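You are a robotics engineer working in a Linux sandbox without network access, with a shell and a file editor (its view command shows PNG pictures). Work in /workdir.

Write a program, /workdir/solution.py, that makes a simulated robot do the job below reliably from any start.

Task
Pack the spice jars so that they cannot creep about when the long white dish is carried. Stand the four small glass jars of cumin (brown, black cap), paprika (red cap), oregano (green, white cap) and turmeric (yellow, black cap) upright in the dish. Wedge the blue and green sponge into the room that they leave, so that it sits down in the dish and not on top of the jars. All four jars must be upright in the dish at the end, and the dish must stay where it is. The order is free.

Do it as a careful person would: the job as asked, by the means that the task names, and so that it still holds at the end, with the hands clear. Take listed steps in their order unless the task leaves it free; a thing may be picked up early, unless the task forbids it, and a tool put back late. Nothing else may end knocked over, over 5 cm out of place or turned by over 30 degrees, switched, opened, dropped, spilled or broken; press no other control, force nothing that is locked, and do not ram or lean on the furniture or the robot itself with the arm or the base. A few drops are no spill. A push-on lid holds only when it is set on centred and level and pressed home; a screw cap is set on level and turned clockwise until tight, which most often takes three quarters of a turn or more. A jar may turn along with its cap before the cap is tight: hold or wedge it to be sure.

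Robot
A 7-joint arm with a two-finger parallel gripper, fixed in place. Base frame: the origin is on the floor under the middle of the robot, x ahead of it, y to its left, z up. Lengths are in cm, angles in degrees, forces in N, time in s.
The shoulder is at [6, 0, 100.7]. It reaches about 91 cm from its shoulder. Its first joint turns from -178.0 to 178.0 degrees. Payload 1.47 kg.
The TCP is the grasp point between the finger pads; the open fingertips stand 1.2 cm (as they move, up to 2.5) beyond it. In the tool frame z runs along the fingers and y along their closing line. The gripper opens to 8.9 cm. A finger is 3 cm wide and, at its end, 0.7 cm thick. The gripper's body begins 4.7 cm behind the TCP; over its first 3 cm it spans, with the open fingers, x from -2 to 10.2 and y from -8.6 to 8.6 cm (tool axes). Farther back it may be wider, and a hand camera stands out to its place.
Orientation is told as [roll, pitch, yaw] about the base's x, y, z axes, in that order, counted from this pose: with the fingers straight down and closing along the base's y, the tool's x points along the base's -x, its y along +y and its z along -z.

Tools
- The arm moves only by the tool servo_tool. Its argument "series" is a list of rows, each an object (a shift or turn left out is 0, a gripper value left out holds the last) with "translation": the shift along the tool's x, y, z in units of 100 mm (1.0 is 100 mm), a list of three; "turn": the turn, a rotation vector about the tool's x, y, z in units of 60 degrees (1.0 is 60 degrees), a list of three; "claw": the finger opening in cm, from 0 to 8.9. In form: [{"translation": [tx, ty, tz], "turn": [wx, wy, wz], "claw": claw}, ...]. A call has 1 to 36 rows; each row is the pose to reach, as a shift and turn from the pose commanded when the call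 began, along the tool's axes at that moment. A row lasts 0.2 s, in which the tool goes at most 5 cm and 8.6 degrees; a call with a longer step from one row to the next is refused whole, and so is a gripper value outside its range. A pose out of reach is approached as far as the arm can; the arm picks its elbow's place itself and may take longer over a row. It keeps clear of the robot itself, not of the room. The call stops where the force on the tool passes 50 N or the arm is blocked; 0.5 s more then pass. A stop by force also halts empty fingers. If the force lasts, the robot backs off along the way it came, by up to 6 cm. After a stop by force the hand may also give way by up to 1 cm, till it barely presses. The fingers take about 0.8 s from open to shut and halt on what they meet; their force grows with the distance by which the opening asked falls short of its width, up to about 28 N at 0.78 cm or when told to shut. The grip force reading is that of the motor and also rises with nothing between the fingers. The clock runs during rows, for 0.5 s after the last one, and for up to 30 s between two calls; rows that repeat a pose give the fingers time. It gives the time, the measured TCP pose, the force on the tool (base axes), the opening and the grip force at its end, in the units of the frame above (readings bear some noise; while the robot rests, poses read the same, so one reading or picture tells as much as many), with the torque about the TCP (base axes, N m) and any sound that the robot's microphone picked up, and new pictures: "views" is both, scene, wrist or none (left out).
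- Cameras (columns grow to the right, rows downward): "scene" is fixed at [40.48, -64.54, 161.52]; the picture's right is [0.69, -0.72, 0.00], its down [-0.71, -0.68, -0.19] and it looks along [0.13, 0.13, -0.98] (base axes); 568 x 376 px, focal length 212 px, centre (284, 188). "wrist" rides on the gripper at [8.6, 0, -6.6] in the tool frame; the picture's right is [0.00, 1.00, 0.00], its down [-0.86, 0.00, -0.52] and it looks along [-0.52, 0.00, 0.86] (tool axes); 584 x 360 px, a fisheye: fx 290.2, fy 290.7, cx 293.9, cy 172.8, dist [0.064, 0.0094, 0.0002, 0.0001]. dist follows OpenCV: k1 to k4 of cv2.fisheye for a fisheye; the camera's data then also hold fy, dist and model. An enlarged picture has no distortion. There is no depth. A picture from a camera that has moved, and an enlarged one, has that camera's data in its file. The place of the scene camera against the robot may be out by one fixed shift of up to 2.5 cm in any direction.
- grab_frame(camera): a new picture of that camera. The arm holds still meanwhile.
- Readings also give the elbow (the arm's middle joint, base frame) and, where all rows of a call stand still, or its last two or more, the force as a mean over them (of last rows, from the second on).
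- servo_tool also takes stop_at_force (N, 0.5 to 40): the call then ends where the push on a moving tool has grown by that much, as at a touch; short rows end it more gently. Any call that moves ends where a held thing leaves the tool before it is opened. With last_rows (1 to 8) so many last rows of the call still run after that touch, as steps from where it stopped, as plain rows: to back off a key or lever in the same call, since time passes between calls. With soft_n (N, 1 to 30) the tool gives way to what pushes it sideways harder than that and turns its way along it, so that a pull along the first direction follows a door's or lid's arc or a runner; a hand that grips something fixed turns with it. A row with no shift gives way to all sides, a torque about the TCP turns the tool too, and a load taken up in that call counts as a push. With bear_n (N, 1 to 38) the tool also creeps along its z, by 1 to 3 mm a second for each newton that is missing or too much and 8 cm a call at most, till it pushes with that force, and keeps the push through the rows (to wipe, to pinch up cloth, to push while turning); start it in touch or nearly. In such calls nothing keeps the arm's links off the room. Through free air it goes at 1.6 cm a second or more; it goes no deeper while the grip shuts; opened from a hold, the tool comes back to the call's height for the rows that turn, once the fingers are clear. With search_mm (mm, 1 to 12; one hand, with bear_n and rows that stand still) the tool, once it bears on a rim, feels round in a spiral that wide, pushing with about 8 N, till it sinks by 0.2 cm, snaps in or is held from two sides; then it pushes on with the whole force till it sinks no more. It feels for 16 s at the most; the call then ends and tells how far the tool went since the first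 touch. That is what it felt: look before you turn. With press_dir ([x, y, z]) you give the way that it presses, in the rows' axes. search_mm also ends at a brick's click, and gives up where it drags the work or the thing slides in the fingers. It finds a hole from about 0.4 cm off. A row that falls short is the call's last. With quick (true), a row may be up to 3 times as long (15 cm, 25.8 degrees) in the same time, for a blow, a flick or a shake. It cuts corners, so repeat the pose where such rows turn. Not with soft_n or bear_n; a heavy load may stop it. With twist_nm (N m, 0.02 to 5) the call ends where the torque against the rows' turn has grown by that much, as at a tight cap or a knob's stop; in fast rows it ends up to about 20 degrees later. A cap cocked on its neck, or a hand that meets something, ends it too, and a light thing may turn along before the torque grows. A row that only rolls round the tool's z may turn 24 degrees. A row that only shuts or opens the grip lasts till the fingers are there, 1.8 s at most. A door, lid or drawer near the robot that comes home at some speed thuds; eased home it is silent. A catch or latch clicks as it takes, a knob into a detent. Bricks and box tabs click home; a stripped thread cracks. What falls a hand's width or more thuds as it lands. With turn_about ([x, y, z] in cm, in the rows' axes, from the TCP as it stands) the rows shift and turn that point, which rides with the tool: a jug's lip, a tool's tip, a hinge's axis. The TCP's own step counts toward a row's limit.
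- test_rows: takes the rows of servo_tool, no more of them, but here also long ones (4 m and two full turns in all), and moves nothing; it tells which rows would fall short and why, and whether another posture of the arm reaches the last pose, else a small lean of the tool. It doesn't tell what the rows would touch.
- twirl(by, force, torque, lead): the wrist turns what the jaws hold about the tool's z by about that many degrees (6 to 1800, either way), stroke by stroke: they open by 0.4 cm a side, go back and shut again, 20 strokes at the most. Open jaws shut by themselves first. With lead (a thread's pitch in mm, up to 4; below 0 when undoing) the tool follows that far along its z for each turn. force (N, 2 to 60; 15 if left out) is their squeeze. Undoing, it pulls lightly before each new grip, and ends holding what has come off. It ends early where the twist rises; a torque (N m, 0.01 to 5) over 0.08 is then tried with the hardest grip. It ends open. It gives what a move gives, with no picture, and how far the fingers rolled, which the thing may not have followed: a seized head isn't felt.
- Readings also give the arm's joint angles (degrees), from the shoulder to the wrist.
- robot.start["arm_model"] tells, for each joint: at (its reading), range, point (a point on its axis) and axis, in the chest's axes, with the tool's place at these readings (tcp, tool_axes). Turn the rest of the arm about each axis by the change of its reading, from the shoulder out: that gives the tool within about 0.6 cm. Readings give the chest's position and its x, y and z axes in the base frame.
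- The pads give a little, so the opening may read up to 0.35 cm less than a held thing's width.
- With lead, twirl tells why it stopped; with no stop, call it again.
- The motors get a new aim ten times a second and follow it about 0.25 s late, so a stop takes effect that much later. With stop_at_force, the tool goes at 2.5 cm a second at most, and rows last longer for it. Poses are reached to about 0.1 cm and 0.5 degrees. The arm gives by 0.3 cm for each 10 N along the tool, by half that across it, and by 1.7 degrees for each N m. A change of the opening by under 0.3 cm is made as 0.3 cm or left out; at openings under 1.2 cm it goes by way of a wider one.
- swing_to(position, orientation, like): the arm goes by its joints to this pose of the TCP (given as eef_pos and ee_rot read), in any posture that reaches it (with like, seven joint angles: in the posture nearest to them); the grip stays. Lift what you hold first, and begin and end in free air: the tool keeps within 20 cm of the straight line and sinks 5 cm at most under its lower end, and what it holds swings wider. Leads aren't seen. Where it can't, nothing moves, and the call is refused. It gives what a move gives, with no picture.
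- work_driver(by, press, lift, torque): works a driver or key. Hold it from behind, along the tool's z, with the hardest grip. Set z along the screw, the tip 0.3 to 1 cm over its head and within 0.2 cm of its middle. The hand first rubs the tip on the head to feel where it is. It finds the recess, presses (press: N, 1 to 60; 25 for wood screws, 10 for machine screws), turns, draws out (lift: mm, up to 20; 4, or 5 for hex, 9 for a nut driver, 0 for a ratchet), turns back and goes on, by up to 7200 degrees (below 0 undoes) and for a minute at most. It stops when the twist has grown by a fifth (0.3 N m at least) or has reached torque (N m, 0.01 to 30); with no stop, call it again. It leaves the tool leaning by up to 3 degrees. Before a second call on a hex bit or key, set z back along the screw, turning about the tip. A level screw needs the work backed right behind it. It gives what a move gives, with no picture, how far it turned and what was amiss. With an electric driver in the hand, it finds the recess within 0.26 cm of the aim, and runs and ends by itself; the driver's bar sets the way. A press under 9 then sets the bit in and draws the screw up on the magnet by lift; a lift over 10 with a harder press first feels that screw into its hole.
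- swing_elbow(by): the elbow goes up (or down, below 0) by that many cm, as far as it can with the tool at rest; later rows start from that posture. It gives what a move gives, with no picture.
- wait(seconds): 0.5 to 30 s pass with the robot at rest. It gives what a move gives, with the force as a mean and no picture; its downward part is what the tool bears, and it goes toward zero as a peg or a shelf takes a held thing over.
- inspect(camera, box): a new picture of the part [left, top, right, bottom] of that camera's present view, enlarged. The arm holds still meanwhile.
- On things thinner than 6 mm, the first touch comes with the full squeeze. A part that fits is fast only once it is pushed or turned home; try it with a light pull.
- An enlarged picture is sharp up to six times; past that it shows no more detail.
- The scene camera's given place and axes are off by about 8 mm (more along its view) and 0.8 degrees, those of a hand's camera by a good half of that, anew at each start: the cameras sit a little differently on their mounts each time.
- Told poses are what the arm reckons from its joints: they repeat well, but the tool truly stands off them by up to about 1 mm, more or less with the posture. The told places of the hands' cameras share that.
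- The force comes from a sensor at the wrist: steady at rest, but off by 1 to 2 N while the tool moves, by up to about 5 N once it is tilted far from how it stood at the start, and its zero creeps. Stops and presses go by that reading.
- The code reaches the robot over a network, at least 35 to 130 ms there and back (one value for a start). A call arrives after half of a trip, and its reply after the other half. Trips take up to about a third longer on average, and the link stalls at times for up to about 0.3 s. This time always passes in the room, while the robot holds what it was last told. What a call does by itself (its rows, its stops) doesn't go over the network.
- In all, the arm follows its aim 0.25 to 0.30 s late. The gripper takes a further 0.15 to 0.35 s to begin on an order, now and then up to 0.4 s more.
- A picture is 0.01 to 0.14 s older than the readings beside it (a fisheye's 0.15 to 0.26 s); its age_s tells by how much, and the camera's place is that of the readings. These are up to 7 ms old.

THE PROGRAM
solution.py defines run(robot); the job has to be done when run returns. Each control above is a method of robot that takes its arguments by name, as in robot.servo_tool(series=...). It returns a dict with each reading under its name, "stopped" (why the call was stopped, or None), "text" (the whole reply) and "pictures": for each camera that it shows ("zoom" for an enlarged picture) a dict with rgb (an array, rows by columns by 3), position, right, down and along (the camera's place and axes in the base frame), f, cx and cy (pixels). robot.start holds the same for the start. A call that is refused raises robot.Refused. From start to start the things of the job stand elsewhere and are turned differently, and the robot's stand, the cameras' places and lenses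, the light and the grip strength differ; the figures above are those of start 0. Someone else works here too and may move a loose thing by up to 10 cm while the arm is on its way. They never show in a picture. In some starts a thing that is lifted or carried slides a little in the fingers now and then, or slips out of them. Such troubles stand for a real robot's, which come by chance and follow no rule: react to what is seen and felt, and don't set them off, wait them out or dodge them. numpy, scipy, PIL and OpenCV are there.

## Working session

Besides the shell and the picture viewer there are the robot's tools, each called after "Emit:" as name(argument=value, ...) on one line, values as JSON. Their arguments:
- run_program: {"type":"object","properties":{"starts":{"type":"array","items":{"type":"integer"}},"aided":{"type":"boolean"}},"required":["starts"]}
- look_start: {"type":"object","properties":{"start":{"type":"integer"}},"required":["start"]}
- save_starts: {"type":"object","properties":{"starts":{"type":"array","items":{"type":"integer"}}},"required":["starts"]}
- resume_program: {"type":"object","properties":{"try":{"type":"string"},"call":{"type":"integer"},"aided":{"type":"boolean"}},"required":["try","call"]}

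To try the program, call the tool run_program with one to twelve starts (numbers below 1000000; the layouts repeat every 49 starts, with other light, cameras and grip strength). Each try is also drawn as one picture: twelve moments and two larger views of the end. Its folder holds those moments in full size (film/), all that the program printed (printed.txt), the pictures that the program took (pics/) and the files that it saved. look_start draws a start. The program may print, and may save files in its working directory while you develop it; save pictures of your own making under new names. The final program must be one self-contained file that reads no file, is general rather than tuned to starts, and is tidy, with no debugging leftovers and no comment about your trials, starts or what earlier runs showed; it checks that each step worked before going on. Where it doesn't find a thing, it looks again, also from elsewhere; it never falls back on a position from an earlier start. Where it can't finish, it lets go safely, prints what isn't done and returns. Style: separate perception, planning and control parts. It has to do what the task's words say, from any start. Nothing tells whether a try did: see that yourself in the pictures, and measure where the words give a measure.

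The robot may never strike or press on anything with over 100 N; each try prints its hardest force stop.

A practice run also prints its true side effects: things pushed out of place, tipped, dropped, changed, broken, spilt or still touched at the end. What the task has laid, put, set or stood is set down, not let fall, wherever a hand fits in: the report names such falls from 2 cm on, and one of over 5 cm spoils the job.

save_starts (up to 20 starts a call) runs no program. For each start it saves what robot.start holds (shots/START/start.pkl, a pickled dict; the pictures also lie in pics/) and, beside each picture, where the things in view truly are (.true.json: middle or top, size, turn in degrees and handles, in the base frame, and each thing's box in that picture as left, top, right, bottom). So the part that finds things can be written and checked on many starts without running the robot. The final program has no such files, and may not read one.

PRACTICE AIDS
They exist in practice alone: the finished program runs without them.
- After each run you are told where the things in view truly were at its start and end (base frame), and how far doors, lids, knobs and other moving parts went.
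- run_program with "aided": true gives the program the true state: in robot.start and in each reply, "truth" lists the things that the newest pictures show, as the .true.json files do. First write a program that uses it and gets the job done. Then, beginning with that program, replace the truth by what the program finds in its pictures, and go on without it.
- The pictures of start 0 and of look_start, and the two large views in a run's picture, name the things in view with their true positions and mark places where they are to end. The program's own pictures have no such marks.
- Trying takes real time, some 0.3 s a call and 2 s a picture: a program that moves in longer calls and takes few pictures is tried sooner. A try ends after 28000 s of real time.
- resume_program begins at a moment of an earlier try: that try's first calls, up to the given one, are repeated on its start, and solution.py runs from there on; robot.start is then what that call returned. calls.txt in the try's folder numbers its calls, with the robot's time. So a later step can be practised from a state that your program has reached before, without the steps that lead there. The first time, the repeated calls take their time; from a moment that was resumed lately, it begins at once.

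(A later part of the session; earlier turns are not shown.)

```bash
cd /workdir && cat src/b_perc.py
```

```text
# =============================================================================
# Perception
# =============================================================================

COLOURS = {"dish": "pale", "sponge": "green", "carton": "printed green"}
COLOUR_DEPTHS = {"jar": 2.05, "dish": 0.0, "sponge": 0.4, "carton": CARTON_HEIGHT}     # down its sides
EDGE_GROWTHS = {"jar": 0.0, "dish": 0.05, "sponge": -0.12, "carton": 0.0}              # of its top over its size
MOUNT_DOUBT = np.array([0.5, 0.5, 1.0, 0.007, 0.007, 0.007])
COARSEST_PIXELS = {"jar": 0.42, "dish": 0.42, "sponge": 0.42, "carton": 0.7}           # to tell anything by
MAX_VIEWS = 24
SEEN, ABSENT = 0.55, 0.35                   # shares of an outline that shows where it should


def ramp(value, low, high):
    return np.clip((value - low) / (high - low), 0, 1)


def at_height(xy, z):
    return np.stack(np.broadcast_arrays(xy[..., 0], xy[..., 1], z), axis=-1)


def filled(patches):
    """The patches of a colour map with their holes and dents filled in."""
    mask = cv2.morphologyEx((patches > 0.4).astype(np.uint8), cv2.MORPH_CLOSE, np.ones((3, 3), np.uint8))
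    for contour in cv2.findContours(mask, cv2.RETR_EXTERNAL, cv2.CHAIN_APPROX_SIMPLE)[0]:
        cv2.fillConvexPoly(mask, cv2.convexHull(contour), 1)
    return cv2.GaussianBlur(mask.astype(np.float32), (0, 0), 0.8)


class View:
    """A picture of the hand camera, with the hand as it stood. load is what it held, in the tool frame."""

    def __init__(self, reading, mount, load=None):
        picture = reading["pictures"]["wrist"]
        self.focal = np.array([picture["f"], picture["fy"]])
        self.middle = np.array([picture["cx"], picture["cy"]])
        self.distortion = np.asarray(picture["dist"], float)
        self.told_position = np.asarray(picture["position"], float)
        self.told_axes = np.column_stack([picture[key] for key in ("right", "down", "along")])

        self.image = cv2.GaussianBlur(picture["rgb"].astype(np.float32), (0, 0), 0.7)
        self.tone = np.log(self.image + 12)
        red, green, blue = np.moveaxis(self.image + 4, -1, 0)
        brightness = (red + green + blue) / 3
        neutral = ramp(blue / red, 0.58, 0.78) * ramp(green / red, 1.35, 1.15)
        self.colours = {
            "green": ramp(green / np.maximum(red, blue), 1.03, 1.28),
            "red": ramp(green / red, 0.55, 0.42) * ramp(blue / green, 0.42, 0.55),
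            "black": neutral * ramp(brightness / np.median(brightness), 1.7, 1.1),
            "white": neutral * ramp(brightness / np.median(brightness), 0.7, 1.3),
            "pale": ramp(blue / red, 0.55, 1.0) * ramp(green / red, 1.35, 1.15) * ramp(brightness / np.median(brightness), 0.5, 1.0),
            "table": ramp(blue / green, 0.45, 0.55) * ramp(blue / red, 0.85, 0.75) * ramp(green / red, 0.58, 0.66)}
        self.colours["printed green"] = filled(self.colours["green"])
        self.colours["cap"] = np.max([self.colours[colour] for colour in ("red", "white", "black")], axis=0)

        tcp, axes = measured_frame(reading)
        parts = [part * [1, side, 1] for part in finger_parts(reading["finger_gap"]) for side in (1, -1)]
        parts.append(box_points((-2.5, 2.5), (-5.4, 5.4), (-5.0, -4.2), 1.0))
        self.hand = [tcp + part @ axes.T for part in parts + ([] if load is None else [load])]
        self.remount(mount)

    def camera(self, mount):
        """The camera's place and axes, if it sits off by a shift and a turn (radians) along its own axes."""
        return (self.told_position + self.told_axes @ mount[:3],
                self.told_axes @ Rotation.from_rotvec(mount[3:]).as_matrix())

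    def remount(self, mount):
        self.position, self.axes = self.camera(mount)
        covered = np.zeros(self.image.shape[:2], np.uint8)
        for part in self.hand:
            cv2.fillConvexPoly(covered, cv2.convexHull(self.project(part).astype(np.int32)), 1)
        self.free = 1.0 - cv2.dilate(covered, np.ones((15, 15), np.uint8)).astype(np.float32)
        self.free[[0, 1, -2, -1]] = self.free[:, [0, 1, -2, -1]] = 0

    def project(self, points):
        local = (points - self.position) @ self.axes
        off_axis = np.maximum(norm(local[..., :2]), 1e-9)
        angle = np.arctan2(off_axis, local[..., 2])
        bent = angle * np.polyval([*self.distortion[::-1], 1.0], angle ** 2)
        return self.middle + self.focal * local[..., :2] * (bent / off_axis)[..., None]

    def sample(self, points, *images):
        """The images' values where the points (at least two axes of them) show; 0 outside the picture."""
        pixels = self.project(points).astype(np.float32).reshape(-1, points.shape[-2], 2)
        chunks = np.array_split(pixels, len(pixels) // 30000 + 1)
        return [np.concatenate([cv2.remap(image, chunk, None, cv2.INTER_LINEAR) for chunk in chunks])
                .reshape(points.shape[:-1] + image.shape[2:]) for image in images]

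    def pixel_size(self, thing):
        """The length that a pixel spans on the thing's top, at the most."""
        sight = at_height(thing.xy, thing.top) - self.position
        return norm(sight) ** 2 / max(-sight[2], 1.0) / self.focal[0]

    def resolves(self, thing):
        return self.pixel_size(thing) < COARSEST_PIXELS[thing.kind]

    def unhidden(self, points, others):
        """Whether the camera sees the points past the other things."""
        sight = self.position - points
        rays = points[:, None] + sight[:, None] / sight[:, None, 2:] * np.arange(0.4, 11, 0.7)[:, None]
        return np.all([np.ones(len(points), bool)] + [other.distance(rays).min(axis=1) > 0.1 for other in others], axis=0)


def rim(thing):
    """Points along the edge of the thing's top and their outward normals, in its own frame."""
    if thing.kind == "jar":
        normals = direction(np.arange(0, 360, 10.0))
        return CAP_RADIUS * normals, normals
    points, normals = [], []
    for normal in direction(np.arange(0, 360, 90.0)):
        along = np.array([-normal[1], normal[0]])
        straight = np.abs(along) @ thing.half - 1.0
        steps = np.linspace(-straight, straight, int(2 * straight / 0.8) + 2)
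        points.append(normal * (thing.half + EDGE_GROWTHS[thing.kind]) + steps[:, None] * along)
        normals.append(np.tile(normal, (len(steps), 1)))
    return np.vstack(points), np.vstack(normals)


def outline(view, thing, xy, yaw):
    """The thing's outline as the camera would see it at the places xy [..., 2]: points and normals."""
    points, normals = (part @ turn_matrix(yaw).T for part in rim(thing))
    points = xy[..., None, :] + points
    side_shows = np.sum((view.position[:2] - points) * normals, axis=-1) > 0
    return at_height(points, thing.top - COLOUR_DEPTHS[thing.kind] * side_shows), at_height(normals, 0)


def edge_contrasts(view, thing, places, yaw, band):
    """For each place and each point of the outline there: how well an edge shows, and whether it is in view."""
    points, normals = outline(view, thing, places, yaw)
    image = view.tone if thing.kind == "jar" else view.colours[COLOURS[thing.kind]]
    beyond = points + band * normals
    if thing.kind == "dish":
        beyond[..., 2] -= DISH_HEIGHT * (np.sum((view.position - points) * normals, axis=-1) > 0)
    inner, inner_free = view.sample(points - band * normals, image, view.free)
    outer, outer_free = view.sample(beyond, image, view.free)
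    if thing.kind != "jar":
        return ramp(inner - outer, 0, 0.25 if thing.kind == "dish" else 0.6), inner_free * outer_free
    spots = at_height(places[:, None] + 0.55 * rim(thing)[0][::4], thing.top)
    top, coloured, top_free = view.sample(spots, image, view.colours["cap"], view.free)
    own = top.mean(axis=1, keepdims=True)
    plain = ramp(norm(top - own).mean(axis=1), 0.4, 0.18) * ramp(coloured.mean(axis=1), 0.15, 0.5)
    on_side = points[..., 2:] < thing.top
    side = np.sum(inner * on_side, axis=1, keepdims=True) / np.maximum(on_side.sum(axis=1, keepdims=True), 1)
    own = own + on_side * np.mean(side - own, axis=-1, keepdims=True)       # the side lies in another light
    return (ramp(norm(outer - own) - norm(inner - own), 0, 0.25) * plain[:, None],
            inner_free * outer_free * top_free.min(axis=1, keepdims=True))


def outline_score(thing, contrast, usable):
    """How well an outline shows, from 0 to 1: every side that is in view has to."""
    sides = np.round(bearing(rim(thing)[1]) / 90) % 4 == np.arange(4)[:, None]
    in_view = sides @ usable
    shown = (sides @ (contrast * usable) + 1) / (in_view + 1)
    return (contrast @ usable / max(usable.sum(), 1) + shown.min()) / 2


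@dataclass
class Sighting:
    """Rays (camera frame) to the edge of a thing, and how far under its top they meet it."""
    view: View
    thing: object
    rays: np.ndarray
    depths: np.ndarray
    spread: float

    def misfit(self, mount, xy, yaw, top):
        """By how much the rays miss the outline of the thing at that place, in units of their spread."""
        position, axes = self.view.camera(mount)
        rays = self.rays @ axes.T
        local = (position[:2] + rays[:, :2] * ((top - self.depths - position[2]) / rays[:, 2])[:, None] - xy)
        if self.thing.kind == "jar":
            return (norm(local) - CAP_RADIUS) / self.spread
        return rectangle_distance(local @ turn_matrix(yaw), self.thing.half + EDGE_GROWTHS[self.thing.kind]) / self.spread


def trace(view, thing, guess, wanted):
    """Finds the edge exactly, near the outline of the guess."""
    points, normals = outline(view, thing, guess.xy, guess.yaw)
    pixel = view.pixel_size(thing)
    offsets = np.linspace(-1, 1, 17) * max(2.5 * pixel, 0.3)
    colours, free = view.sample(points[:, None] + offsets[:, None] * normals[:, None], view.image, view.free)
    change = colours[:, 10:14].mean(axis=1) - colours[:, 3:7].mean(axis=1)
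    slope = np.gradient(np.sum(colours * change[:, None], axis=-1), axis=1)
    peak = np.maximum(slope - 0.6 * slope.max(axis=1, keepdims=True), 0)
    good = wanted & (free.min(axis=1) > 0.9) & (norm(change) > 10) & (np.abs(np.argmax(slope, axis=1) - 8) < 7)
    if thing.kind == "dish":
        good &= np.sum((view.position - points) * normals, axis=1) < 0.3 * (view.position[2] - thing.top)
    edge = points[good] + normals[good] * (peak[good] @ offsets / peak[good].sum(axis=1))[:, None]
    return Sighting(view, thing, (edge - view.position) @ view.axes, thing.top - edge[:, 2], 0.03 + 0.4 * pixel)


def match(view, thing, others, reach):
    """Looks for the thing within reach of its place.

    Gives the share of its outline that shows (None if too little is in view), the thing as found
    and the sighting.
    """
    wanted = view.unhidden(outline(view, thing, thing.xy, thing.yaw)[0], others)
    band = max(1.5 * view.pixel_size(thing), 0.15)
    in_view = edge_contrasts(view, thing, thing.xy[None], thing.yaw, band)[1] * wanted
    if in_view.mean() < (0.4 if thing.kind == "dish" else 0.6):
        return None, thing, None
    guess = thing
    while reach > 0.5 * band:
        steps = np.linspace(-reach, reach, 7)
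        shifts = np.stack(np.meshgrid(steps, steps), axis=-1).reshape(-1, 2)
        turns = [0.0] if thing.kind == "jar" else np.degrees(steps / norm(thing.half))
        contrast, usable = np.stack([edge_contrasts(view, thing, guess.xy + shifts, guess.yaw + turn, max(band, reach / 3))
                                     for turn in turns], axis=1)
        shares = (contrast * usable) @ wanted / np.maximum(usable @ wanted, 0.3 * len(wanted))
        turn, place = np.unravel_index(np.argmax(shares - 0.02 * norm(shifts)), shares.shape)
        guess, reach = replace(thing, xy=guess.xy + shifts[place], yaw=guess.yaw + turns[turn]), reach / 3
    contrast, usable = edge_contrasts(view, thing, guess.xy[None], guess.yaw, band)
    return outline_score(thing, contrast[0], usable[0] * wanted), guess, trace(view, thing, guess, wanted)


def settle(sighting, guess, mount):
    """The place that fits the sighting best; what it leaves open stays as guessed."""
    def misfit(change):
        errors = sighting.misfit(mount, guess.xy + change[:2], guess.yaw + 6 * change[2], guess.top)
        return np.append(errors, change / 0.4)
    change = least_squares(misfit, np.zeros(3), loss="cauchy").x
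    return replace(guess, xy=guess.xy + change[:2], yaw=guess.yaw + 6 * change[2])


def fit_mount(sightings, mount, table_z):
    """Fits the camera's mount, the table's height and the places of the things to all sightings at once."""
    things = list({id(sighting.thing): sighting.thing for sighting in sightings}.values())

    def misfit(values):
        places = values[7:].reshape(-1, 3)
        errors = [values[:6] / MOUNT_DOUBT, [np.arcsinh((values[6] - TABLE_Z) / 0.02)], places[:, 2] / 10]
        for sighting in sightings:
            thing, (x, y, turn) = sighting.thing, places[things.index(sighting.thing)]
            error = sighting.misfit(values[:6], np.array([x, y]), thing.yaw + turn, thing.top + values[6] - table_z)
            errors.append(np.sign(error) * np.sqrt(np.log1p(error ** 2) * 4 / len(error)))
        return np.concatenate(errors)

    start = np.concatenate([mount, [table_z], *[[*thing.xy, 0.0] for thing in things]])
    values = least_squares(misfit, start, x_scale="jac", ftol=1e-4, max_nfev=40).x
    places = {thing: (place[:2], thing.yaw + place[2]) for thing, place in zip(things, values[7:].reshape(-1, 3))}
    return values[:6], values[6], places


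def plan_grid(spacing):
    """Places [row, column, xy] that cover the arm's reach."""
    return np.stack(np.meshgrid(np.arange(-50, 100, spacing), np.arange(-96, 96, spacing)), axis=-1)


def kernel_grid(extent, spacing):
    steps = np.arange(-np.ceil(extent / spacing), np.ceil(extent / spacing) + 1) * spacing
    return np.stack(np.meshgrid(steps, steps), axis=-1)


def mean_over(image, mask):
    return cv2.filter2D(image, -1, (mask / mask.sum()).astype(np.float32), borderType=cv2.BORDER_CONSTANT)


def peaks(response, least, apart, count):
    """Indices of the highest local maxima."""
    found = np.argwhere((response > least) & (response == ndimage.maximum_filter(response, apart)))
    return [tuple(index) for index in found[np.argsort(-response[tuple(found.T)])][:count]]


def cap_candidates(view, top):
    """Places at that height where an even patch of a cap's colour has an edge all round it."""
    grid, rings = plan_grid(0.25), norm(kernel_grid(2.5, 0.25))
    slopes = np.hypot(*[norm(np.gradient(view.tone, axis=axis)) for axis in (0, 1)])
    edges, coloured = view.sample(at_height(grid, top), ramp(slopes, 0.03, 0.16), view.colours["cap"] * view.free)
    response = mean_over(edges, np.abs(rings - CAP_RADIUS) < 0.2) - mean_over(edges, rings < 1.1)
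    response *= (mean_over(coloured, rings < 1.3) > 0.6) & (np.abs(radius(grid) - 52) < 38)
    return [grid[index] for index in peaks(response, 0.3, 9, 16)]


def slab_candidates(views, kind, base):
    """Slabs of that kind, where the views together show a patch of its colour and size."""
    grid, model = plan_grid(0.5), Slab(np.zeros(2), base, 0.0, kind)
    points = at_height(grid, model.top - COLOUR_DEPTHS[kind] / 2)
    seen = [view.sample(points, view.colours[COLOURS[kind]], view.free) for view in views]
    votes = sum(free * (2 * colour - 1) for colour, free in seen) / np.maximum(sum(free for _, free in seen), 1)
    yaws, responses = np.arange(0, 180, 6.0), []
    for yaw in yaws:
        distance = replace(model, yaw=yaw).flat_distance(kernel_grid(norm(model.half) + 2, 0.5))
        responses.append(mean_over(votes, distance < 0) - mean_over(votes, (distance > 0) & (distance < 1.5)))
    response = np.max(responses, axis=0) * (np.abs(radius(grid) - 58) < 42)
    best_yaws = yaws[np.argmax(responses, axis=0)]
    return [replace(model, xy=grid[index], yaw=best_yaws[index]) for index in peaks(response, 0.4, 9, 4)]


def on_table(view, thing):
    """Whether the table shows around the thing."""
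    points, normals = (part @ turn_matrix(thing.yaw).T for part in rim(thing))
    around = at_height(thing.xy + points + np.array([2.0, 4.5, 7.0])[:, None, None] * normals, thing.base)
    table, free = view.sample(around, view.colours["table"], view.free)
    return np.sum(table * free) > 0.22 * free.sum()


def weigh(views, thing, others, reach):
    """How strongly the views speak for the thing (or against, below 0), and where it fits them best."""
    evidence, best, finest = 0.0, thing, np.inf
    for view in views:
        if view.resolves(thing):
            score, guess, _ = match(view, thing, others, reach)
            if score is not None:
                score *= on_table(view, guess)
                evidence += score - SEEN
                if score > SEEN and view.pixel_size(thing) < finest:
                    best, finest = guess, view.pixel_size(thing)
    return evidence, best


def best_supported(views, candidates, others, count, reach):
    """Up to that many of the candidates that the views bear out and that leave each other room."""
    found = []
    for evidence, thing in sorted((weigh(views, thing, others, reach) for thing in candidates), key=lambda pair: -pair[0]):
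        solid = [other for other in others + found if other.kind != "dish" and thing.kind != "dish"]
        clear = all(other.distance(at_height(thing.xy, other.base)) > 1.3 for other in solid)
        if evidence > 0.12 and clear and len(found) < count:
            found.append(thing)
    return found


def find_jars(views, base, others, count, reach):
    candidates = []
    for view in views:
        for xy in cap_candidates(view, base + JAR_HEIGHT):
            if all(norm(xy - other.xy) > 1.2 for other in candidates + others if other.kind == "jar"):
                evidence, jar = weigh([view], Jar(xy, base), others, 0.5)
                if evidence > 0:
                    candidates.append(jar)
    return best_supported(views, candidates, others, count, reach)


class Eyes:
    """Keeps the world model true to the pictures."""

    def __init__(self):
        self.world = World()
        self.mount = np.zeros(6)
        self.calibrated = False
        self.views = []         # those taken since the table last changed
        self.unchecked = []     # things whose places a close view has yet to bear out
        self.doubts = []        # (thing, camera place) of views that did not show a thing
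        self.upset = False      # whether the newest view showed something not to be where it was thought

    def see(self, reading, load=None, focus=None):
        """Takes in a picture. load is what the hand holds; focus is a thing that must show well."""
        self.views = self.views[-MAX_VIEWS:] + [View(reading, self.mount, load)]
        self.upset = False
        if self.calibrated:
            for thing in sorted(self.world.things(), key=lambda thing: -thing.top):
                self.track(self.views[-1], thing, SEEN if thing is focus else ABSENT)

    def track(self, view, thing, least):
        """Sharpens the thing's place by the view, or doubts it if it shows less well than that."""
        coarseness = view.pixel_size(thing) / COARSEST_PIXELS[thing.kind]
        if coarseness > 0.6:
            return
        score, guess, sighting = match(view, thing, self.world.things(without=[thing]), 1.2)
        if score is None:
            return
        if score > SEEN:
            found = settle(sighting, guess, self.mount)
            moved = norm(found.footprint() - thing.footprint()).max() > 0.6 + coarseness
            gain = 1.0 if moved or thing in self.unchecked else ramp(coarseness, 0.5, 0.15)
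            thing.xy, thing.yaw = thing.xy + gain * (found.xy - thing.xy), thing.yaw + gain * (found.yaw - thing.yaw)
            thing.base = self.world.support_z(thing)
            self.upset |= moved
            if thing in self.unchecked and coarseness < 0.45 and not moved:
                self.unchecked.remove(thing)
        elif score < least and not any(other is thing and norm(place - view.position) < 2 for other, place in self.doubts):
            self.doubts.append((thing, view.position))
            self.question(thing)
            self.upset = True

    def question(self, thing):
        if thing not in self.unchecked:
            self.unchecked.append(thing)

    def add(self, thing):
        self.world.add(thing)
        self.question(thing)

    def drop(self, thing, views_kept=0):
        """The thing is no longer where it was, so older views mislead."""
        self.world.remove(thing)
        self.unchecked = [other for other in self.unchecked if other is not thing]
        self.views = self.views[len(self.views) - views_kept:]

    def missing(self):
        """The names of the job's things whose places are not known."""
        return (["a jar"] * (len(self.world.jars) < JAR_COUNT) + ["the dish"] * (self.world.dish is None)
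                + ["the sponge"] * (self.world.sponge is None))

    def find(self):
        """Searches the views for whatever is not in the world model, tall things first."""
        world, views, reach = self.world, self.views, 0.8 if self.calibrated else 1.2
        if len(world.jars) < JAR_COUNT:
            for jar in find_jars(views, world.table_z, world.things(), JAR_COUNT - len(world.jars), reach):
                self.add(jar)
        for kind in ("carton", "sponge", "dish"):
            if getattr(world, kind) is None:
                candidates = [weigh(views, slab, world.things(), 1.5 + SLAB_SIZES[kind][1] / 3)[1]
                              for slab in slab_candidates(views, kind, world.table_z)]
                for slab in best_supported(views, candidates, world.things(), 1, reach):
                    self.add(slab)

    def calibrate(self):
        """Works out from the views so far how the camera sits on the hand and how high the table is."""
        world = self.world
        for reach in (2.0, 0.6):
            matches = [match(view, thing, world.things(without=[thing]), reach)
                       for view in self.views for thing in world.things() if view.resolves(thing)]
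            sightings = [sighting for score, _, sighting in matches if score and score > SEEN and len(sighting.rays) > 8]
            self.mount, world.table_z, places = fit_mount(sightings, self.mount, world.table_z)
            for thing in world.things():
                thing.xy, thing.yaw = places.get(thing, (thing.xy, thing.yaw))
                thing.base = world.support_z(thing)
            for view in self.views:
                view.remount(self.mount)
        self.calibrated = True
```

```bash
cd /workdir && cat src/c_plan.py
```

```text
# =============================================================================
# Planning
# =============================================================================

UPPER_ARM, FOREARM, WRIST_OFFSET, HAND_LENGTH = 29.8, 35.1, 7.6, 24.7
WRIST_REACH = (24.0, 64.0)                  # usable distances from shoulder to wrist
MAX_WRIST_TURN = 140.0
LEANS = np.arange(0, 49, 6.0)

JAR_GRIP_DEPTH = 3.1                        # TCP below the cap's top: the pads reach the glass
JAR_OPENINGS, JAR_RELEASE = (7.6, 6.2), 5.3
SPONGE_GRIP_DEPTH = 1.7                     # fingertips below its top: they stay above the dish's rim
SPONGE_OPENING, SPONGE_GRIP = 8.9, 5.0
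CARRY_LIFTS = (3.2, 4.3, 8.6, 12.2)         # over the rim, the sponge, a carton, the jars
CRUISE_HEIGHT = 16.5                        # of the empty hand's TCP over the table
LANE = DISH_INNER[1] - JAR_RADIUS - 0.05    # of a packed jar from the dish's long axis
FIRST_ROW = JAR_RADIUS + 0.05 - DISH_INNER[0]
SLOTS = ((0, -1), (0, 1), (1, 1), (1, -1))  # (row, lane), in the order of filling
HOMES = tuple(FIRST_ROW + 2 * JAR_RADIUS * row for row, _ in SLOTS)
LAST_ROW_LIMIT = -0.6                       # beyond it the sponge would not fit in behind a jar
GAP_COSTS = (1.5, 6.0)                      # per cm that a jar stops short: as a rule, and if room is scarce
WEDGE_ANGLE = 31.0                          # of the wedged sponge against the dish
WEDGE_LAG = 2.5                             # by which the soft sponge stays behind the hand
WEDGE_SQUEEZE = 0.25                        # by which it is pressed into the jars


def load_points(thing, grip):
    """The outline of a thing in the tool frame, once it is gripped at that pose."""
    outline = thing.footprint()
    layers = [np.column_stack([outline, np.full(len(outline), z)]) for z in np.linspace(thing.base, thing.top, 3)]
    return (np.vstack(layers) - grip[:3]) @ tool_axes(grip)


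def wrist_place(pose):
    along = tool_axes(pose)[..., 2]
    axis_point = pose[..., :3] - HAND_LENGTH * along
    outward = axis_point - SHOULDER
    outward = outward - along * np.sum(outward * along, axis=-1, keepdims=True)
    return axis_point - WRIST_OFFSET * outward / norm(outward)[..., None]


def reach_margin(pose):
    """Positive where the arm gets to the pose without coming near its limits."""
    span = norm(wrist_place(pose) - SHOULDER)
    margin = np.minimum(span - WRIST_REACH[0], WRIST_REACH[1] - span)
    return np.minimum(margin, (MAX_WRIST_TURN - np.abs(wrist_turn(pose))) / 10)


def within_reach(pose):
    """The pose, drawn toward the shoulder as far as the arm's length needs."""
    pose = np.array(pose)
    while norm(wrist_place(pose) - SHOULDER) > WRIST_REACH[1] and radius(pose) > 30:
        pose[:2] -= 0.25 * direction(azimuth(pose))
    return pose


def arm_points(pose):
    """Points along the middle of the arm's links, with the elbow up."""
    wrist = wrist_place(pose)
    span = norm(wrist - SHOULDER)[..., None]
    line = (wrist - SHOULDER) / span
    above = UP - line * line[..., 2:]
    along = (UPPER_ARM ** 2 - FOREARM ** 2 + span ** 2) / (2 * span)
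    height = np.sqrt(np.maximum(UPPER_ARM ** 2 - along ** 2, 0))
    elbow = SHOULDER + along * line + height * above / norm(above)[..., None]
    flange = pose[..., :3] - 17.0 * tool_axes(pose)[..., 2]
    return np.stack([(SHOULDER + 2 * elbow) / 3, elbow, (3 * elbow + wrist) / 4, (elbow + wrist) / 2,
                     (elbow + 3 * wrist) / 4, wrist, (wrist + flange) / 2, flange], axis=-2)


def clearance(poses, points, obstacles, link_radius=6.0):
    """For each pose, the least distance of the tool-frame points and the arm from the obstacles."""
    placed = poses[..., None, :3] + points @ np.swapaxes(tool_axes(poses), -1, -2)
    arm = arm_points(poses)
    result = np.full(poses.shape[:-1], 9.0)
    for obstacle in obstacles:
        result = np.minimum(result, obstacle.distance(arm).min(axis=-1) - link_radius)
        near = norm(poses[..., :2] - obstacle.xy) < 30
        if near.any():
            result[near] = np.minimum(result[near], obstacle.distance(placed[near]).min(axis=-1))
    return result


def path_cost(world, paths, checks, least):
    """The cost of each of the paths [path, step, pose]; infinite if out of reach or too close.

    checks lists (steps, tool-frame points, obstacles) that have to stay `least` apart.
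    """
    reach = reach_margin(paths).min(axis=-1)
    room = np.where(reach >= 0, 9.0, -1.0)
    for steps, points, obstacles in checks:
        alive = room >= least
        room[alive] = np.minimum(room[alive], clearance(paths[alive][:, steps], points, obstacles).min(axis=-1))
    cost = (np.abs(paths[:, 0, 4]) / 12 + np.abs(wrist_turn(paths)).max(axis=-1) / 120
            + 0.4 * np.maximum(2.0 - reach, 0) + 2.0 * np.maximum(least + 0.8 - room, 0))
    for mishap in world.mishaps:
        cost += 3.0 * (norm(wrap(paths - mishap) / [2, 2, 2, 20, 8]) < 1).any(axis=-1)
    return np.where(room >= least, cost, np.inf)


def hover_pose(world, pose):
    """The pose drawn back along the fingers until the hand is above everything."""
    return backed_off(pose, np.maximum(world.table_z + CRUISE_HEIGHT - pose[..., 2:3], 0))


def with_retreat(world, grips):
    """The paths that lead from the gripping poses back to their hover poses."""
    return np.linspace(grips, hover_pose(world, grips), 6, axis=-2)


@dataclass
class Pick:
    grip: np.ndarray
    opening: float
    cost: float


@dataclass
class Put:
    """Poses with the load on its support: it comes down at the first and is let go at the last."""
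    path: np.ndarray
    cost: float
    shoved: dict = field(default_factory=dict)      # the jars that it pushes on, with their new places


@dataclass
class Transfer:
    thing: object
    pick: Pick
    put: Put
    purpose: str

    @property
    def cost(self):
        return self.pick.cost + self.put.cost


@dataclass
class Layout:
    """The packing's own frame: u runs from the jars' end to the free end, the sponge twists toward v.

    The jars stand in two lanes. Where the fingers or the arm's length keep a jar from its home,
    it stops short, at most at its limit of u, and the next jar or the sponge pushes it on.
    """
    heading: float      # of u, roughly
    side: int
    gap_cost: float
    limits: tuple = (LAST_ROW_LIMIT - 2 * JAR_RADIUS,) * 2 + (LAST_ROW_LIMIT,) * 2

    def yaw(self, dish):
        return self.heading + wrap(dish.yaw - self.heading, 180)

    def to_world(self, dish, uv):
        return dish.xy + (np.asarray(uv) * [1, self.side]) @ turn_matrix(self.yaw(dish)).T

    def to_local(self, dish, xy):
        return (xy - dish.xy) @ turn_matrix(self.yaw(dish)) * [1, self.side]

    def filled(self, world):
        """The jars that stand properly in the lanes, by slot."""
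        filled = {}
        for jar in sorted(world.jars, key=lambda jar: self.to_local(world.dish, jar.xy)[0]):
            u, v = self.to_local(world.dish, jar.xy)
            free = [slot for slot in SLOTS if slot not in filled and slot[1] * v > 0]
            if free and abs(abs(v) - LANE) < 0.7 and FIRST_ROW - 0.8 < u < self.limits[SLOTS.index(free[0])] + 0.8:
                filled[free[0]] = jar
        return filled

    def packed(self, world):
        return list(self.filled(world).values())

    def block(self, world, us=HOMES):
        """Jars set into the slots one after the other, at these values of u."""
        places = dict(zip(SLOTS, us))
        return [Jar(self.to_world(world.dish, (min(u, places.get((row + 1, lane), np.inf) - 2 * JAR_RADIUS), LANE * lane)),
                    world.table_z + DISH_FLOOR) for (row, lane), u in places.items()]


def jar_picks(world, jar):
    """For each lean that works, the best way to grip the jar."""
    headings = azimuth(jar.xy) + np.arange(-120, 121, 10.0)
    others, picks = world.things(without=[jar]), {}
    for lean in LEANS:
        grips = make_pose(jar.xy, jar.top - JAR_GRIP_DEPTH, headings, lean)
        paths = np.concatenate([with_retreat(world, grips), raised(grips, CARRY_LIFTS[0])[:, None]], axis=1)
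        for penalty, opening in enumerate(JAR_OPENINGS):
            costs = path_cost(world, paths, [(slice(None), hand_points(opening), others)], 0.5) + penalty
            best = np.argmin(costs)
            if costs[best] < (picks[lean].cost if lean in picks else np.inf):
                picks[lean] = Pick(grips[best], opening, costs[best])
    return picks


def after_shove(things, shoved):
    return [replace(thing, xy=shoved[thing]) if thing in shoved else thing for thing in things]


def jar_put(world, jar, track, base, lean, least, shoved):
    """The best way to lower a jar at the first place of the track and slide it to the last."""
    headings = azimuth(track[-1]) + np.arange(-130, 131, 5.0)
    slide = make_pose(track, base + JAR_HEIGHT - JAR_GRIP_DEPTH, headings[:, None], lean)
    paths = np.concatenate([raised(slide[:, :1], CARRY_LIFTS[0]), slide, with_retreat(world, slide[:, -1])], axis=1)
    before, count = world.things(without=[jar]), len(track) + 1
    after = after_shove(before, shoved)
    costs = path_cost(world, paths, [(slice(count, None), hand_points(JAR_RELEASE + 0.2), after),
                                     (slice(1, count), hand_points(2 * JAR_RADIUS), after),
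                                     (slice(0, 2), hand_points(2 * JAR_RADIUS), before)], least)
    best = np.argmin(costs)
    return Put(slide[best], costs[best], shoved)


def slot_put(world, layout, jar, lean):
    """How a jar gets into the next slot. It comes down clear of walls and jars and slides along its lane."""
    filled, dish = layout.filled(world), world.dish
    index, (row, lane) = next((index, slot) for index, slot in enumerate(SLOTS) if slot not in filled)
    ahead, others = filled.get((row - 1, lane)), [other for other in world.jars if other is not jar]
    home, best = HOMES[index] + 0.1 * row, Put(None, np.inf)
    for u in np.arange(home, max(layout.limits[index], home) + 0.01, 0.6):
        if best.cost < layout.gap_cost * (u - home):
            break
        for start in np.arange(u + 1.2, 9, 0.5):
            entry = layout.to_world(dish, (start, lane * (LANE - 0.8)))
            if all(norm(entry - other.xy) > 2 * JAR_RADIUS + 1.3 for other in others):
                break
        track = np.vstack([entry, layout.to_world(dish, np.linspace([start - 0.8, lane * LANE], [u, lane * LANE], 4))])
        shoves = ahead is not None and layout.to_local(dish, ahead.xy)[0] > u - 2 * JAR_RADIUS
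        shoved = {ahead: layout.to_world(dish, (u - 2 * JAR_RADIUS, lane * LANE))} if shoves else {}
        if all(norm(track - other.xy).min() > 2 * JAR_RADIUS - 0.3 for other in after_shove(others, shoved)):
            put = jar_put(world, jar, track, world.table_z + DISH_FLOOR, lean, 0.25, shoved)
            best = min(best, replace(put, cost=put.cost + layout.gap_cost * (u - home)), key=lambda put: put.cost)
    return best


def free_spots(world, thing, margin, room):
    """Places on the table with that much room around them and within easy reach, nearest first."""
    grid = np.stack(np.meshgrid(np.arange(-20, 80, 2.0), np.arange(-80, 80, 2.0)), axis=-1).reshape(-1, 2)
    grid = grid[(world.depth_on_table(grid) > margin) & (np.abs(radius(grid) - 48) < 17)]
    points = np.column_stack([grid, np.full(len(grid), world.table_z)])
    grid = grid[np.min([other.distance(points) for other in world.things(without=[thing])], axis=0) > room]
    return grid[np.argsort(norm(grid - thing.xy) + np.maximum(radius(grid) - 56, 0) * 3)]


def jar_transfer(world, layout, jar):
    """The best way to move the jar straight into the next slot, or None."""
    best = None
    for lean, pick in jar_picks(world, jar).items():
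        if best is None or pick.cost + lean / 12 < best.cost:
            transfer = Transfer(jar, pick, slot_put(world, layout, jar, lean), "pack")
            if transfer.cost < (best.cost if best else np.inf):
                best = transfer
    return best


def jar_relay(world, jar):
    """A way to set the jar down nearer the robot, where it can be gripped anew, or None."""
    picks = sorted(jar_picks(world, jar).values(), key=lambda pick: pick.cost)
    spots = free_spots(world, jar, JAR_RADIUS, 6.5)
    for spot in spots[norm(spots - jar.xy) > 4][:12]:
        for pick in picks[:2]:
            put = jar_put(world, jar, spot[None], world.table_z, pick.grip[4], 1.0, {})
            if np.isfinite(put.cost):
                return Transfer(jar, pick, put, "relay")
    return None


def sponge_poses(xy, yaw, top, hold):
    """Hand poses for the sponge at xy with its +x end toward yaw, held at (shift along it, lean)."""
    shift, lean = hold
    lowest_corner = direction(abs(lean)) @ [fingertip_reach(SPONGE_GRIP), 1.55]
    return make_pose(xy + shift * direction(yaw), top - SPONGE_GRIP_DEPTH + lowest_corner, yaw, lean)


def hold_cost(hold):
    """The least that picking and putting the sponge costs with that hold."""
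    return abs(hold[0]) / 3 + abs(hold[1]) / 6


SPONGE_HOLDS = sorted(((shift, lean) for lean in np.arange(-30, 43, 6.0) for shift in (0, 1, -1, 2, -2)),
                      key=hold_cost)


def sponge_pick(world, hold):
    """The better of the two ways to take that hold of the sponge."""
    sponge = world.sponge
    grips = sponge_poses(sponge.xy, sponge.yaw + np.array([0.0, 180.0]), sponge.top, hold)
    paths = np.concatenate([with_retreat(world, grips), raised(grips, CARRY_LIFTS[0])[:, None]], axis=1)
    tall = world.things(without=[sponge, world.dish])
    costs = path_cost(world, paths, [(slice(None), hand_points(SPONGE_OPENING), tall)], 0.6)
    best = np.argmin(costs)
    return Pick(grips[best], SPONGE_OPENING, costs[best] + abs(hold[0]) / 3)


def touching_u(angle, jars_uv):
    """How near to the packed end the sponge's middle comes, at that angle, before it touches a jar."""
    us = np.arange(10, -3, -0.02)
    offsets = (jars_uv - np.column_stack([us, 0 * us])[:, None]) @ turn_matrix(angle)
    distances = rectangle_distance(offsets, np.subtract(SPONGE_HALF, 0.3)) - 0.3
    return us[np.argmax(distances.min(axis=1) < JAR_RADIUS)]


def wedge_track(world, layout, first_angle):
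    """Rows (u, angle) for the sponge's middle: where it comes down, the push and the twist."""
    standing = layout.to_local(world.dish, np.array([jar.xy for jar in layout.packed(world)]))
    home = layout.to_local(world.dish, np.array([jar.xy for jar in layout.block(world)]))
    push = np.linspace(touching_u(first_angle, standing) + 0.8, touching_u(first_angle, home) - WEDGE_SQUEEZE, 3)
    twist = [(touching_u(angle, home) - WEDGE_SQUEEZE, angle + WEDGE_LAG * angle / WEDGE_ANGLE)
             for angle in np.linspace(first_angle, WEDGE_ANGLE, 5)[1:]]
    return np.array([(u, first_angle) for u in push] + twist)


def wedge_put(world, layout, hold, tracks):
    """The best way to wedge the sponge in with that hold."""
    top = world.table_z + DISH_FLOOR + SPONGE_HEIGHT
    paths = []
    for track in tracks:
        centres = layout.to_world(world.dish, track * [1, 0])
        for flip in (0, 180):
            slide = sponge_poses(centres, layout.yaw(world.dish) + layout.side * track[:, 1] + flip, top, hold)
            paths.append(np.vstack([raised(slide[0], CARRY_LIFTS[0]), slide, with_retreat(world, slide[-1])]))
    paths, count = np.array(paths), len(tracks[0]) + 1
    standing = world.things(without=[world.sponge, world.dish])
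    shoved = {layout.filled(world)[slot]: home.xy for slot, home in zip(SLOTS, layout.block(world))}
    pushed = after_shove(standing, shoved)
    costs = path_cost(world, paths, [(slice(count, None), hand_points(SPONGE_OPENING), pushed),
                              (slice(3, count), hand_points(SPONGE_GRIP + 0.4), pushed),
                              (slice(0, 2), hand_points(SPONGE_GRIP + 0.4), standing)], 0.45)
    costs += np.repeat([track[0, 1] / 20 for track in tracks], 2)
    best = np.argmin(costs)
    return Put(paths[best, 1:count], costs[best], shoved)


def wedge_puts(world, layout):
    """Yields the holds with which the sponge can be wedged in, easy ones first, each with its way."""
    tracks = [wedge_track(world, layout, angle) for angle in (0.0, 12.0)]
    for hold in SPONGE_HOLDS:
        put = wedge_put(world, layout, hold, tracks)
        if np.isfinite(put.cost):
            yield hold, put


def sponge_transfer(world, layout):
    """The best way to take the sponge from where it lies and wedge it in, or None."""
    best = None
    for hold, put in wedge_puts(world, layout):
        if best and best.cost < hold_cost(hold) + 0.5:
            break
        transfer = Transfer(world.sponge, sponge_pick(world, hold), put, "wedge")
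        if transfer.cost < (best.cost if best else np.inf):
            best = transfer
    return best


def finished_block(world, layout):
    """The world as it will be once the jars stand in their lanes."""
    trodden = world.trodden + [jar.footprint() for jar in world.jars]
    return replace(world, jars=layout.block(world, layout.limits), trodden=trodden)


def sponge_relay(world, layout):
    """A way to lay the sponge where the packed jars will not keep the hand from it, or None."""
    later = finished_block(world, layout)
    later_holds = [hold for hold, _ in islice(wedge_puts(later, layout), 3)]
    picks = {hold: sponge_pick(world, hold) for hold in SPONGE_HOLDS}
    hold = min(picks, key=lambda hold: picks[hold].cost)
    if not later_holds or not np.isfinite(picks[hold].cost):
        return None
    others = world.things(without=[world.sponge])
    tall = [thing for thing in others if thing is not world.dish]
    for spot in free_spots(world, world.sponge, 3.5, 6.5)[:60]:
        yaws = azimuth(spot) + np.arange(-90, 91, 30.0)
        grips = sponge_poses(spot, yaws, world.table_z + SPONGE_HEIGHT, hold)
        costs = path_cost(world, with_retreat(world, grips), [(slice(None), hand_points(SPONGE_OPENING), tall)], 1.0)
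        for index in np.argsort(costs)[:np.isfinite(costs).sum()]:
            laid = replace(later, sponge=replace(world.sponge, xy=spot, yaw=yaws[index], base=world.table_z))
            if min(sponge_pick(laid, later_hold).cost for later_hold in later_holds) < 6:
                return Transfer(world.sponge, picks[hold], Put(grips[index][None], costs[index]), "relay")
    return None


def rehearse(world, layout):
    """Fills the slots and wedges the sponge in thought; gives the cost and the layout with its limits."""
    us, cost = [], 0.0
    for _ in SLOTS:
        partly = replace(world, jars=layout.block(world, us), sponge=None)
        best = Put(None, np.inf)
        for lean in LEANS:
            if lean / 6 < best.cost:
                put = slot_put(partly, layout, None, lean)
                best = min(best, Put(put.path, put.cost + lean / 12), key=lambda put: put.cost)
        if best.path is None:
            return np.inf, layout
        us.append(layout.to_local(world.dish, best.path[-1, :2])[0])
        cost += best.cost
    layout = replace(layout, limits=tuple(np.add(us, [0.1, 0.7, 0.7, 0.7])))
    later = finished_block(world, layout)
    wedge = min((put.cost for _, put in islice(wedge_puts(later, layout), 4)), default=np.inf)
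    direct = sponge_transfer(later, layout) if np.isfinite(wedge) else None
    return cost + min(direct.cost if direct else np.inf, wedge + 8.0), layout


def choose_layout(world):
    for gap_cost in GAP_COSTS:
        layouts = [Layout(world.dish.yaw + turn, side, gap_cost) for turn in (0, 180) for side in (1, -1)]
        cost, layout = min((rehearse(world, layout) for layout in layouts), key=lambda rehearsal: rehearsal[0])
        if np.isfinite(cost):
            return layout
    raise Trouble("the hand cannot work at either end of the dish")


def next_transfer(world, layout):
    """What to move next, and how."""
    loose = [jar for jar in world.jars if jar not in layout.packed(world)]
    if not loose:
        transfer = sponge_transfer(world, layout) or sponge_relay(world, layout)
        if transfer is None:
            raise Trouble("the hand finds no way to take the sponge and wedge it in")
        return transfer
    if world.dish.flat_distance(world.sponge.xy) < 0 or not sponge_transfer(finished_block(world, layout), layout):
        transfer = sponge_relay(world, layout)
        if transfer:
            return transfer
    loose.sort(key=lambda jar: (world.dish.flat_distance(jar.xy) > 5, -radius(jar.xy)))
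    for plan in (lambda jar: jar_transfer(world, layout, jar), lambda jar: jar_relay(world, jar)):
        for jar in loose:
            transfer = plan(jar)
            if transfer:
                return transfer
    raise Trouble("the hand finds no way to move another jar into the dish")


def is_wedged(world, layout):
    """Whether the jars stand at home and the sponge is jammed between the walls, right behind them."""
    packed, sponge = layout.packed(world), world.sponge
    if len(packed) < JAR_COUNT:
        return False
    us = np.sort([layout.to_local(world.dish, jar.xy)[0] for jar in packed])
    gaps = np.sort([sponge.flat_distance(jar.xy) - JAR_RADIUS for jar in packed])
    twist = abs(wrap(sponge.yaw - world.dish.yaw, 180))
    return bool((us - np.sort(HOMES)).max() < 0.7 and gaps[1] < 0.5 and abs(twist - WEDGE_ANGLE) < 7
                and abs(layout.to_local(world.dish, sponge.xy)[1]) < 0.7)


def carried(thing, grip, pose):
    """The thing, gripped at one pose, as it stands once the hand is at the other."""
    turn = pose[3] - grip[3]
    return replace(thing, xy=pose[:2] + turn_matrix(turn) @ (thing.xy - grip[:2]), yaw=thing.yaw + turn)


def grip_following(grip, planned, thing):
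    """The grip, planned for a thing's earlier place, moved along with it."""
    turn = thing.yaw - planned.yaw if thing.kind != "jar" else 0.0
    xy = thing.xy + turn_matrix(turn) @ (grip[:2] - planned.xy)
    return make_pose(xy, grip[2] + thing.base - planned.base, grip[3] + turn, grip[4])


def rim_distance(dish, thing):
    """How far the thing's foot keeps from the dish's wall, inside or outside; below 0 if it is over it."""
    distances = dish.flat_distance(thing.footprint())
    return max(distances.min(), DISH_INNER[0] - DISH_OUTER[0] - distances.max())


def carry_stages(world, thing, grip, path):
    """Splits the path where the grip is checked: so often that a slipped jar cannot drag the dish far."""
    stages, start = [], 0
    for index in range(1, len(path)):
        room = rim_distance(world.dish, carried(thing, grip, path[start])) if thing.kind == "jar" else np.inf
        if index == len(path) - 1 or norm(path[index + 1, :2] - path[start, :2]) > np.clip(room + 1.3, 1.6, 12):
            stages.append(path[start + 1:index + 1])
            start = index
    return stages


def poses_along(places, start, goal, count):
    """Evenly spaced poses along the polylines [line, corner, xy], turning from start to goal."""
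    lengths = np.cumsum(norm(np.diff(places, axis=1, prepend=places[:, :1])) + 1e-6, axis=1)
    share = np.linspace(0, 1, count)
    xy = np.array([[np.interp(share * length[-1], length, line[:, k]) for k in (0, 1)]
                   for line, length in zip(places, lengths)]).transpose(0, 2, 1)
    turn = np.interp(share, [0.15, 0.85], [wrist_turn(start), wrist_turn(goal)])
    return make_pose(xy, np.interp(share, [0, 1], [start[2], goal[2]]), azimuth(xy) + turn,
                     np.interp(share, [0, 1], [start[4], goal[4]]))


def carry_path(world, thing, grip, goal):
    """Poses that carry a thing from above the grip to above the goal, as low as can be; or None.

    The way leads around what stands on the table rather than over it, so that a thing that
    slips out has not far to fall.
    """
    opening = 2 * JAR_RADIUS if thing.kind == "jar" else SPONGE_GRIP + 0.4
    points = np.vstack([hand_points(opening), load_points(thing, grip)])
    others = world.things(without=[thing])
    ends = np.array([grip[:2], goal[:2]])
    axes = [np.arange(low - 16, high + 16, 3.0) for low, high in zip(ends.min(axis=0), ends.max(axis=0))]
    vias = np.stack(np.meshgrid(*axes), axis=-1).reshape(-1, 2)
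    vias = np.vstack([ends.mean(axis=0), vias[world.depth_on_table(vias) > 0]])
    lines = np.stack(np.broadcast_arrays(ends[0], vias, ends[1]), axis=1)
    lines = lines[np.argsort(norm(np.diff(lines, axis=1)).sum(axis=1), kind="stable")]
    for lift in CARRY_LIFTS:
        height = grip[2] - thing.base + world.table_z + lift
        start, end = raised(grip, height - grip[2]), raised(goal, height - goal[2])
        paths = poses_along(lines, start, end, 41)
        if lift == CARRY_LIFTS[-1]:
            paths = np.array([[within_reach(pose) for pose in paths[0]]])
        at_ends = clearance(np.array([start, end]), points, others) - 0.15
        from_ends = norm(paths[..., None, :2] - ends)
        for margin in (1.5, 0.7):
            wanted = np.minimum((at_ends + 0.2 * from_ends).min(axis=-1), margin)
            for path, room in zip(paths, wanted):
                if reach_margin(path).min() >= -0.2 and is_clear(path, points, others, room, world):
                    return path
    return None


def is_clear(path, points, obstacles, room, world):
    """Whether the points keep that much room along the path; the dish's rim may pass closer."""
    tall = [thing for thing in obstacles if thing is not world.dish]
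    return all((clearance(path[::stride], points, tall) >= room[::stride]).all() for stride in (8, 1))


def cruise_path(start, goal):
    """Poses for the empty hand between two poses that are above everything."""
    def polar(pose):
        return np.array([azimuth(pose), radius(pose), pose[2], wrist_turn(pose), pose[4]])
    angle, distance, z, turn, lean = np.linspace(polar(start), polar(goal), 21).T
    poses = make_pose(SHOULDER[:2] + distance[:, None] * direction(angle), z, angle + turn, lean)
    return np.array([within_reach(pose) for pose in poses[1:-1]] + [goal])


def look_pose(target, distance, turn=0.0, lean=31.0):
    """The pose from which the hand camera sees the target, between and ahead of the fingers."""
    pose = make_pose(target[:2], target[2], azimuth(target) + turn, lean)
    sight = np.array([-np.sin(np.radians(29)), 0, np.cos(np.radians(29))])
    pose[:3] -= tool_axes(pose) @ (np.array([8.6, 0, -6.6]) + distance * sight)
    return within_reach(pose)


def close_looks(xy, z, distance):
    """Poses that see a place from above and then from either side."""
    target, outward_lean = np.append(xy, z), np.interp(radius(xy), [62, 90], [31, 55])
    return [look_pose(target, distance, turn, lean) for turn, lean in ((0, outward_lean), (80, 16), (-80, 16))]


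def calibration_looks(world):
    """Poses that see the same things from different sides, near and far."""
    poses = [] if world.dish is None else close_looks(world.dish.xy, world.dish.top, 32.0)
    if world.jars:
        jar = min(world.jars[:3], key=lambda jar: abs(radius(jar.xy) - 45))
        grips = [make_pose(jar.xy, jar.top - JAR_GRIP_DEPTH, azimuth(jar.xy) + turn, lean)
                 for turn, lean in ((-110, 0), (0, 0), (0, 40), (110, 0))]
        poses += [within_reach(hover_pose(world, grip)) for grip in grips]
    return poses


def sweeps(pose):
    """Rounds of poses that together see all within the arm's reach, beginning on this pose's side."""
    side = -1 if azimuth(pose) > 0 else 1
    for count, ring, distance, lean in ((5, 50, 60, 46), (6, 64, 50, 48), (5, 40, 46, 31)):
        angles = side * 36.0 * (np.arange(count) - (count - 1) / 2)
        yield [look_pose(np.append(SHOULDER[:2] + ring * direction(angle), TABLE_Z), distance, lean=lean)
               for angle in angles]
        side = -side


def ready_poses(pose):
    """Poses high over the table and near this one, with the camera facing outward."""
    return [make_pose(SHOULDER[:2] + distance * direction(angle), TABLE_Z + height, angle, lean)
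            for distance, height, lean in ((42, 34, 20), (38, 28, 0), (50, 34, 20))
            for angle in azimuth(pose) + np.array([0, -20, 20, -40, 40])]
```

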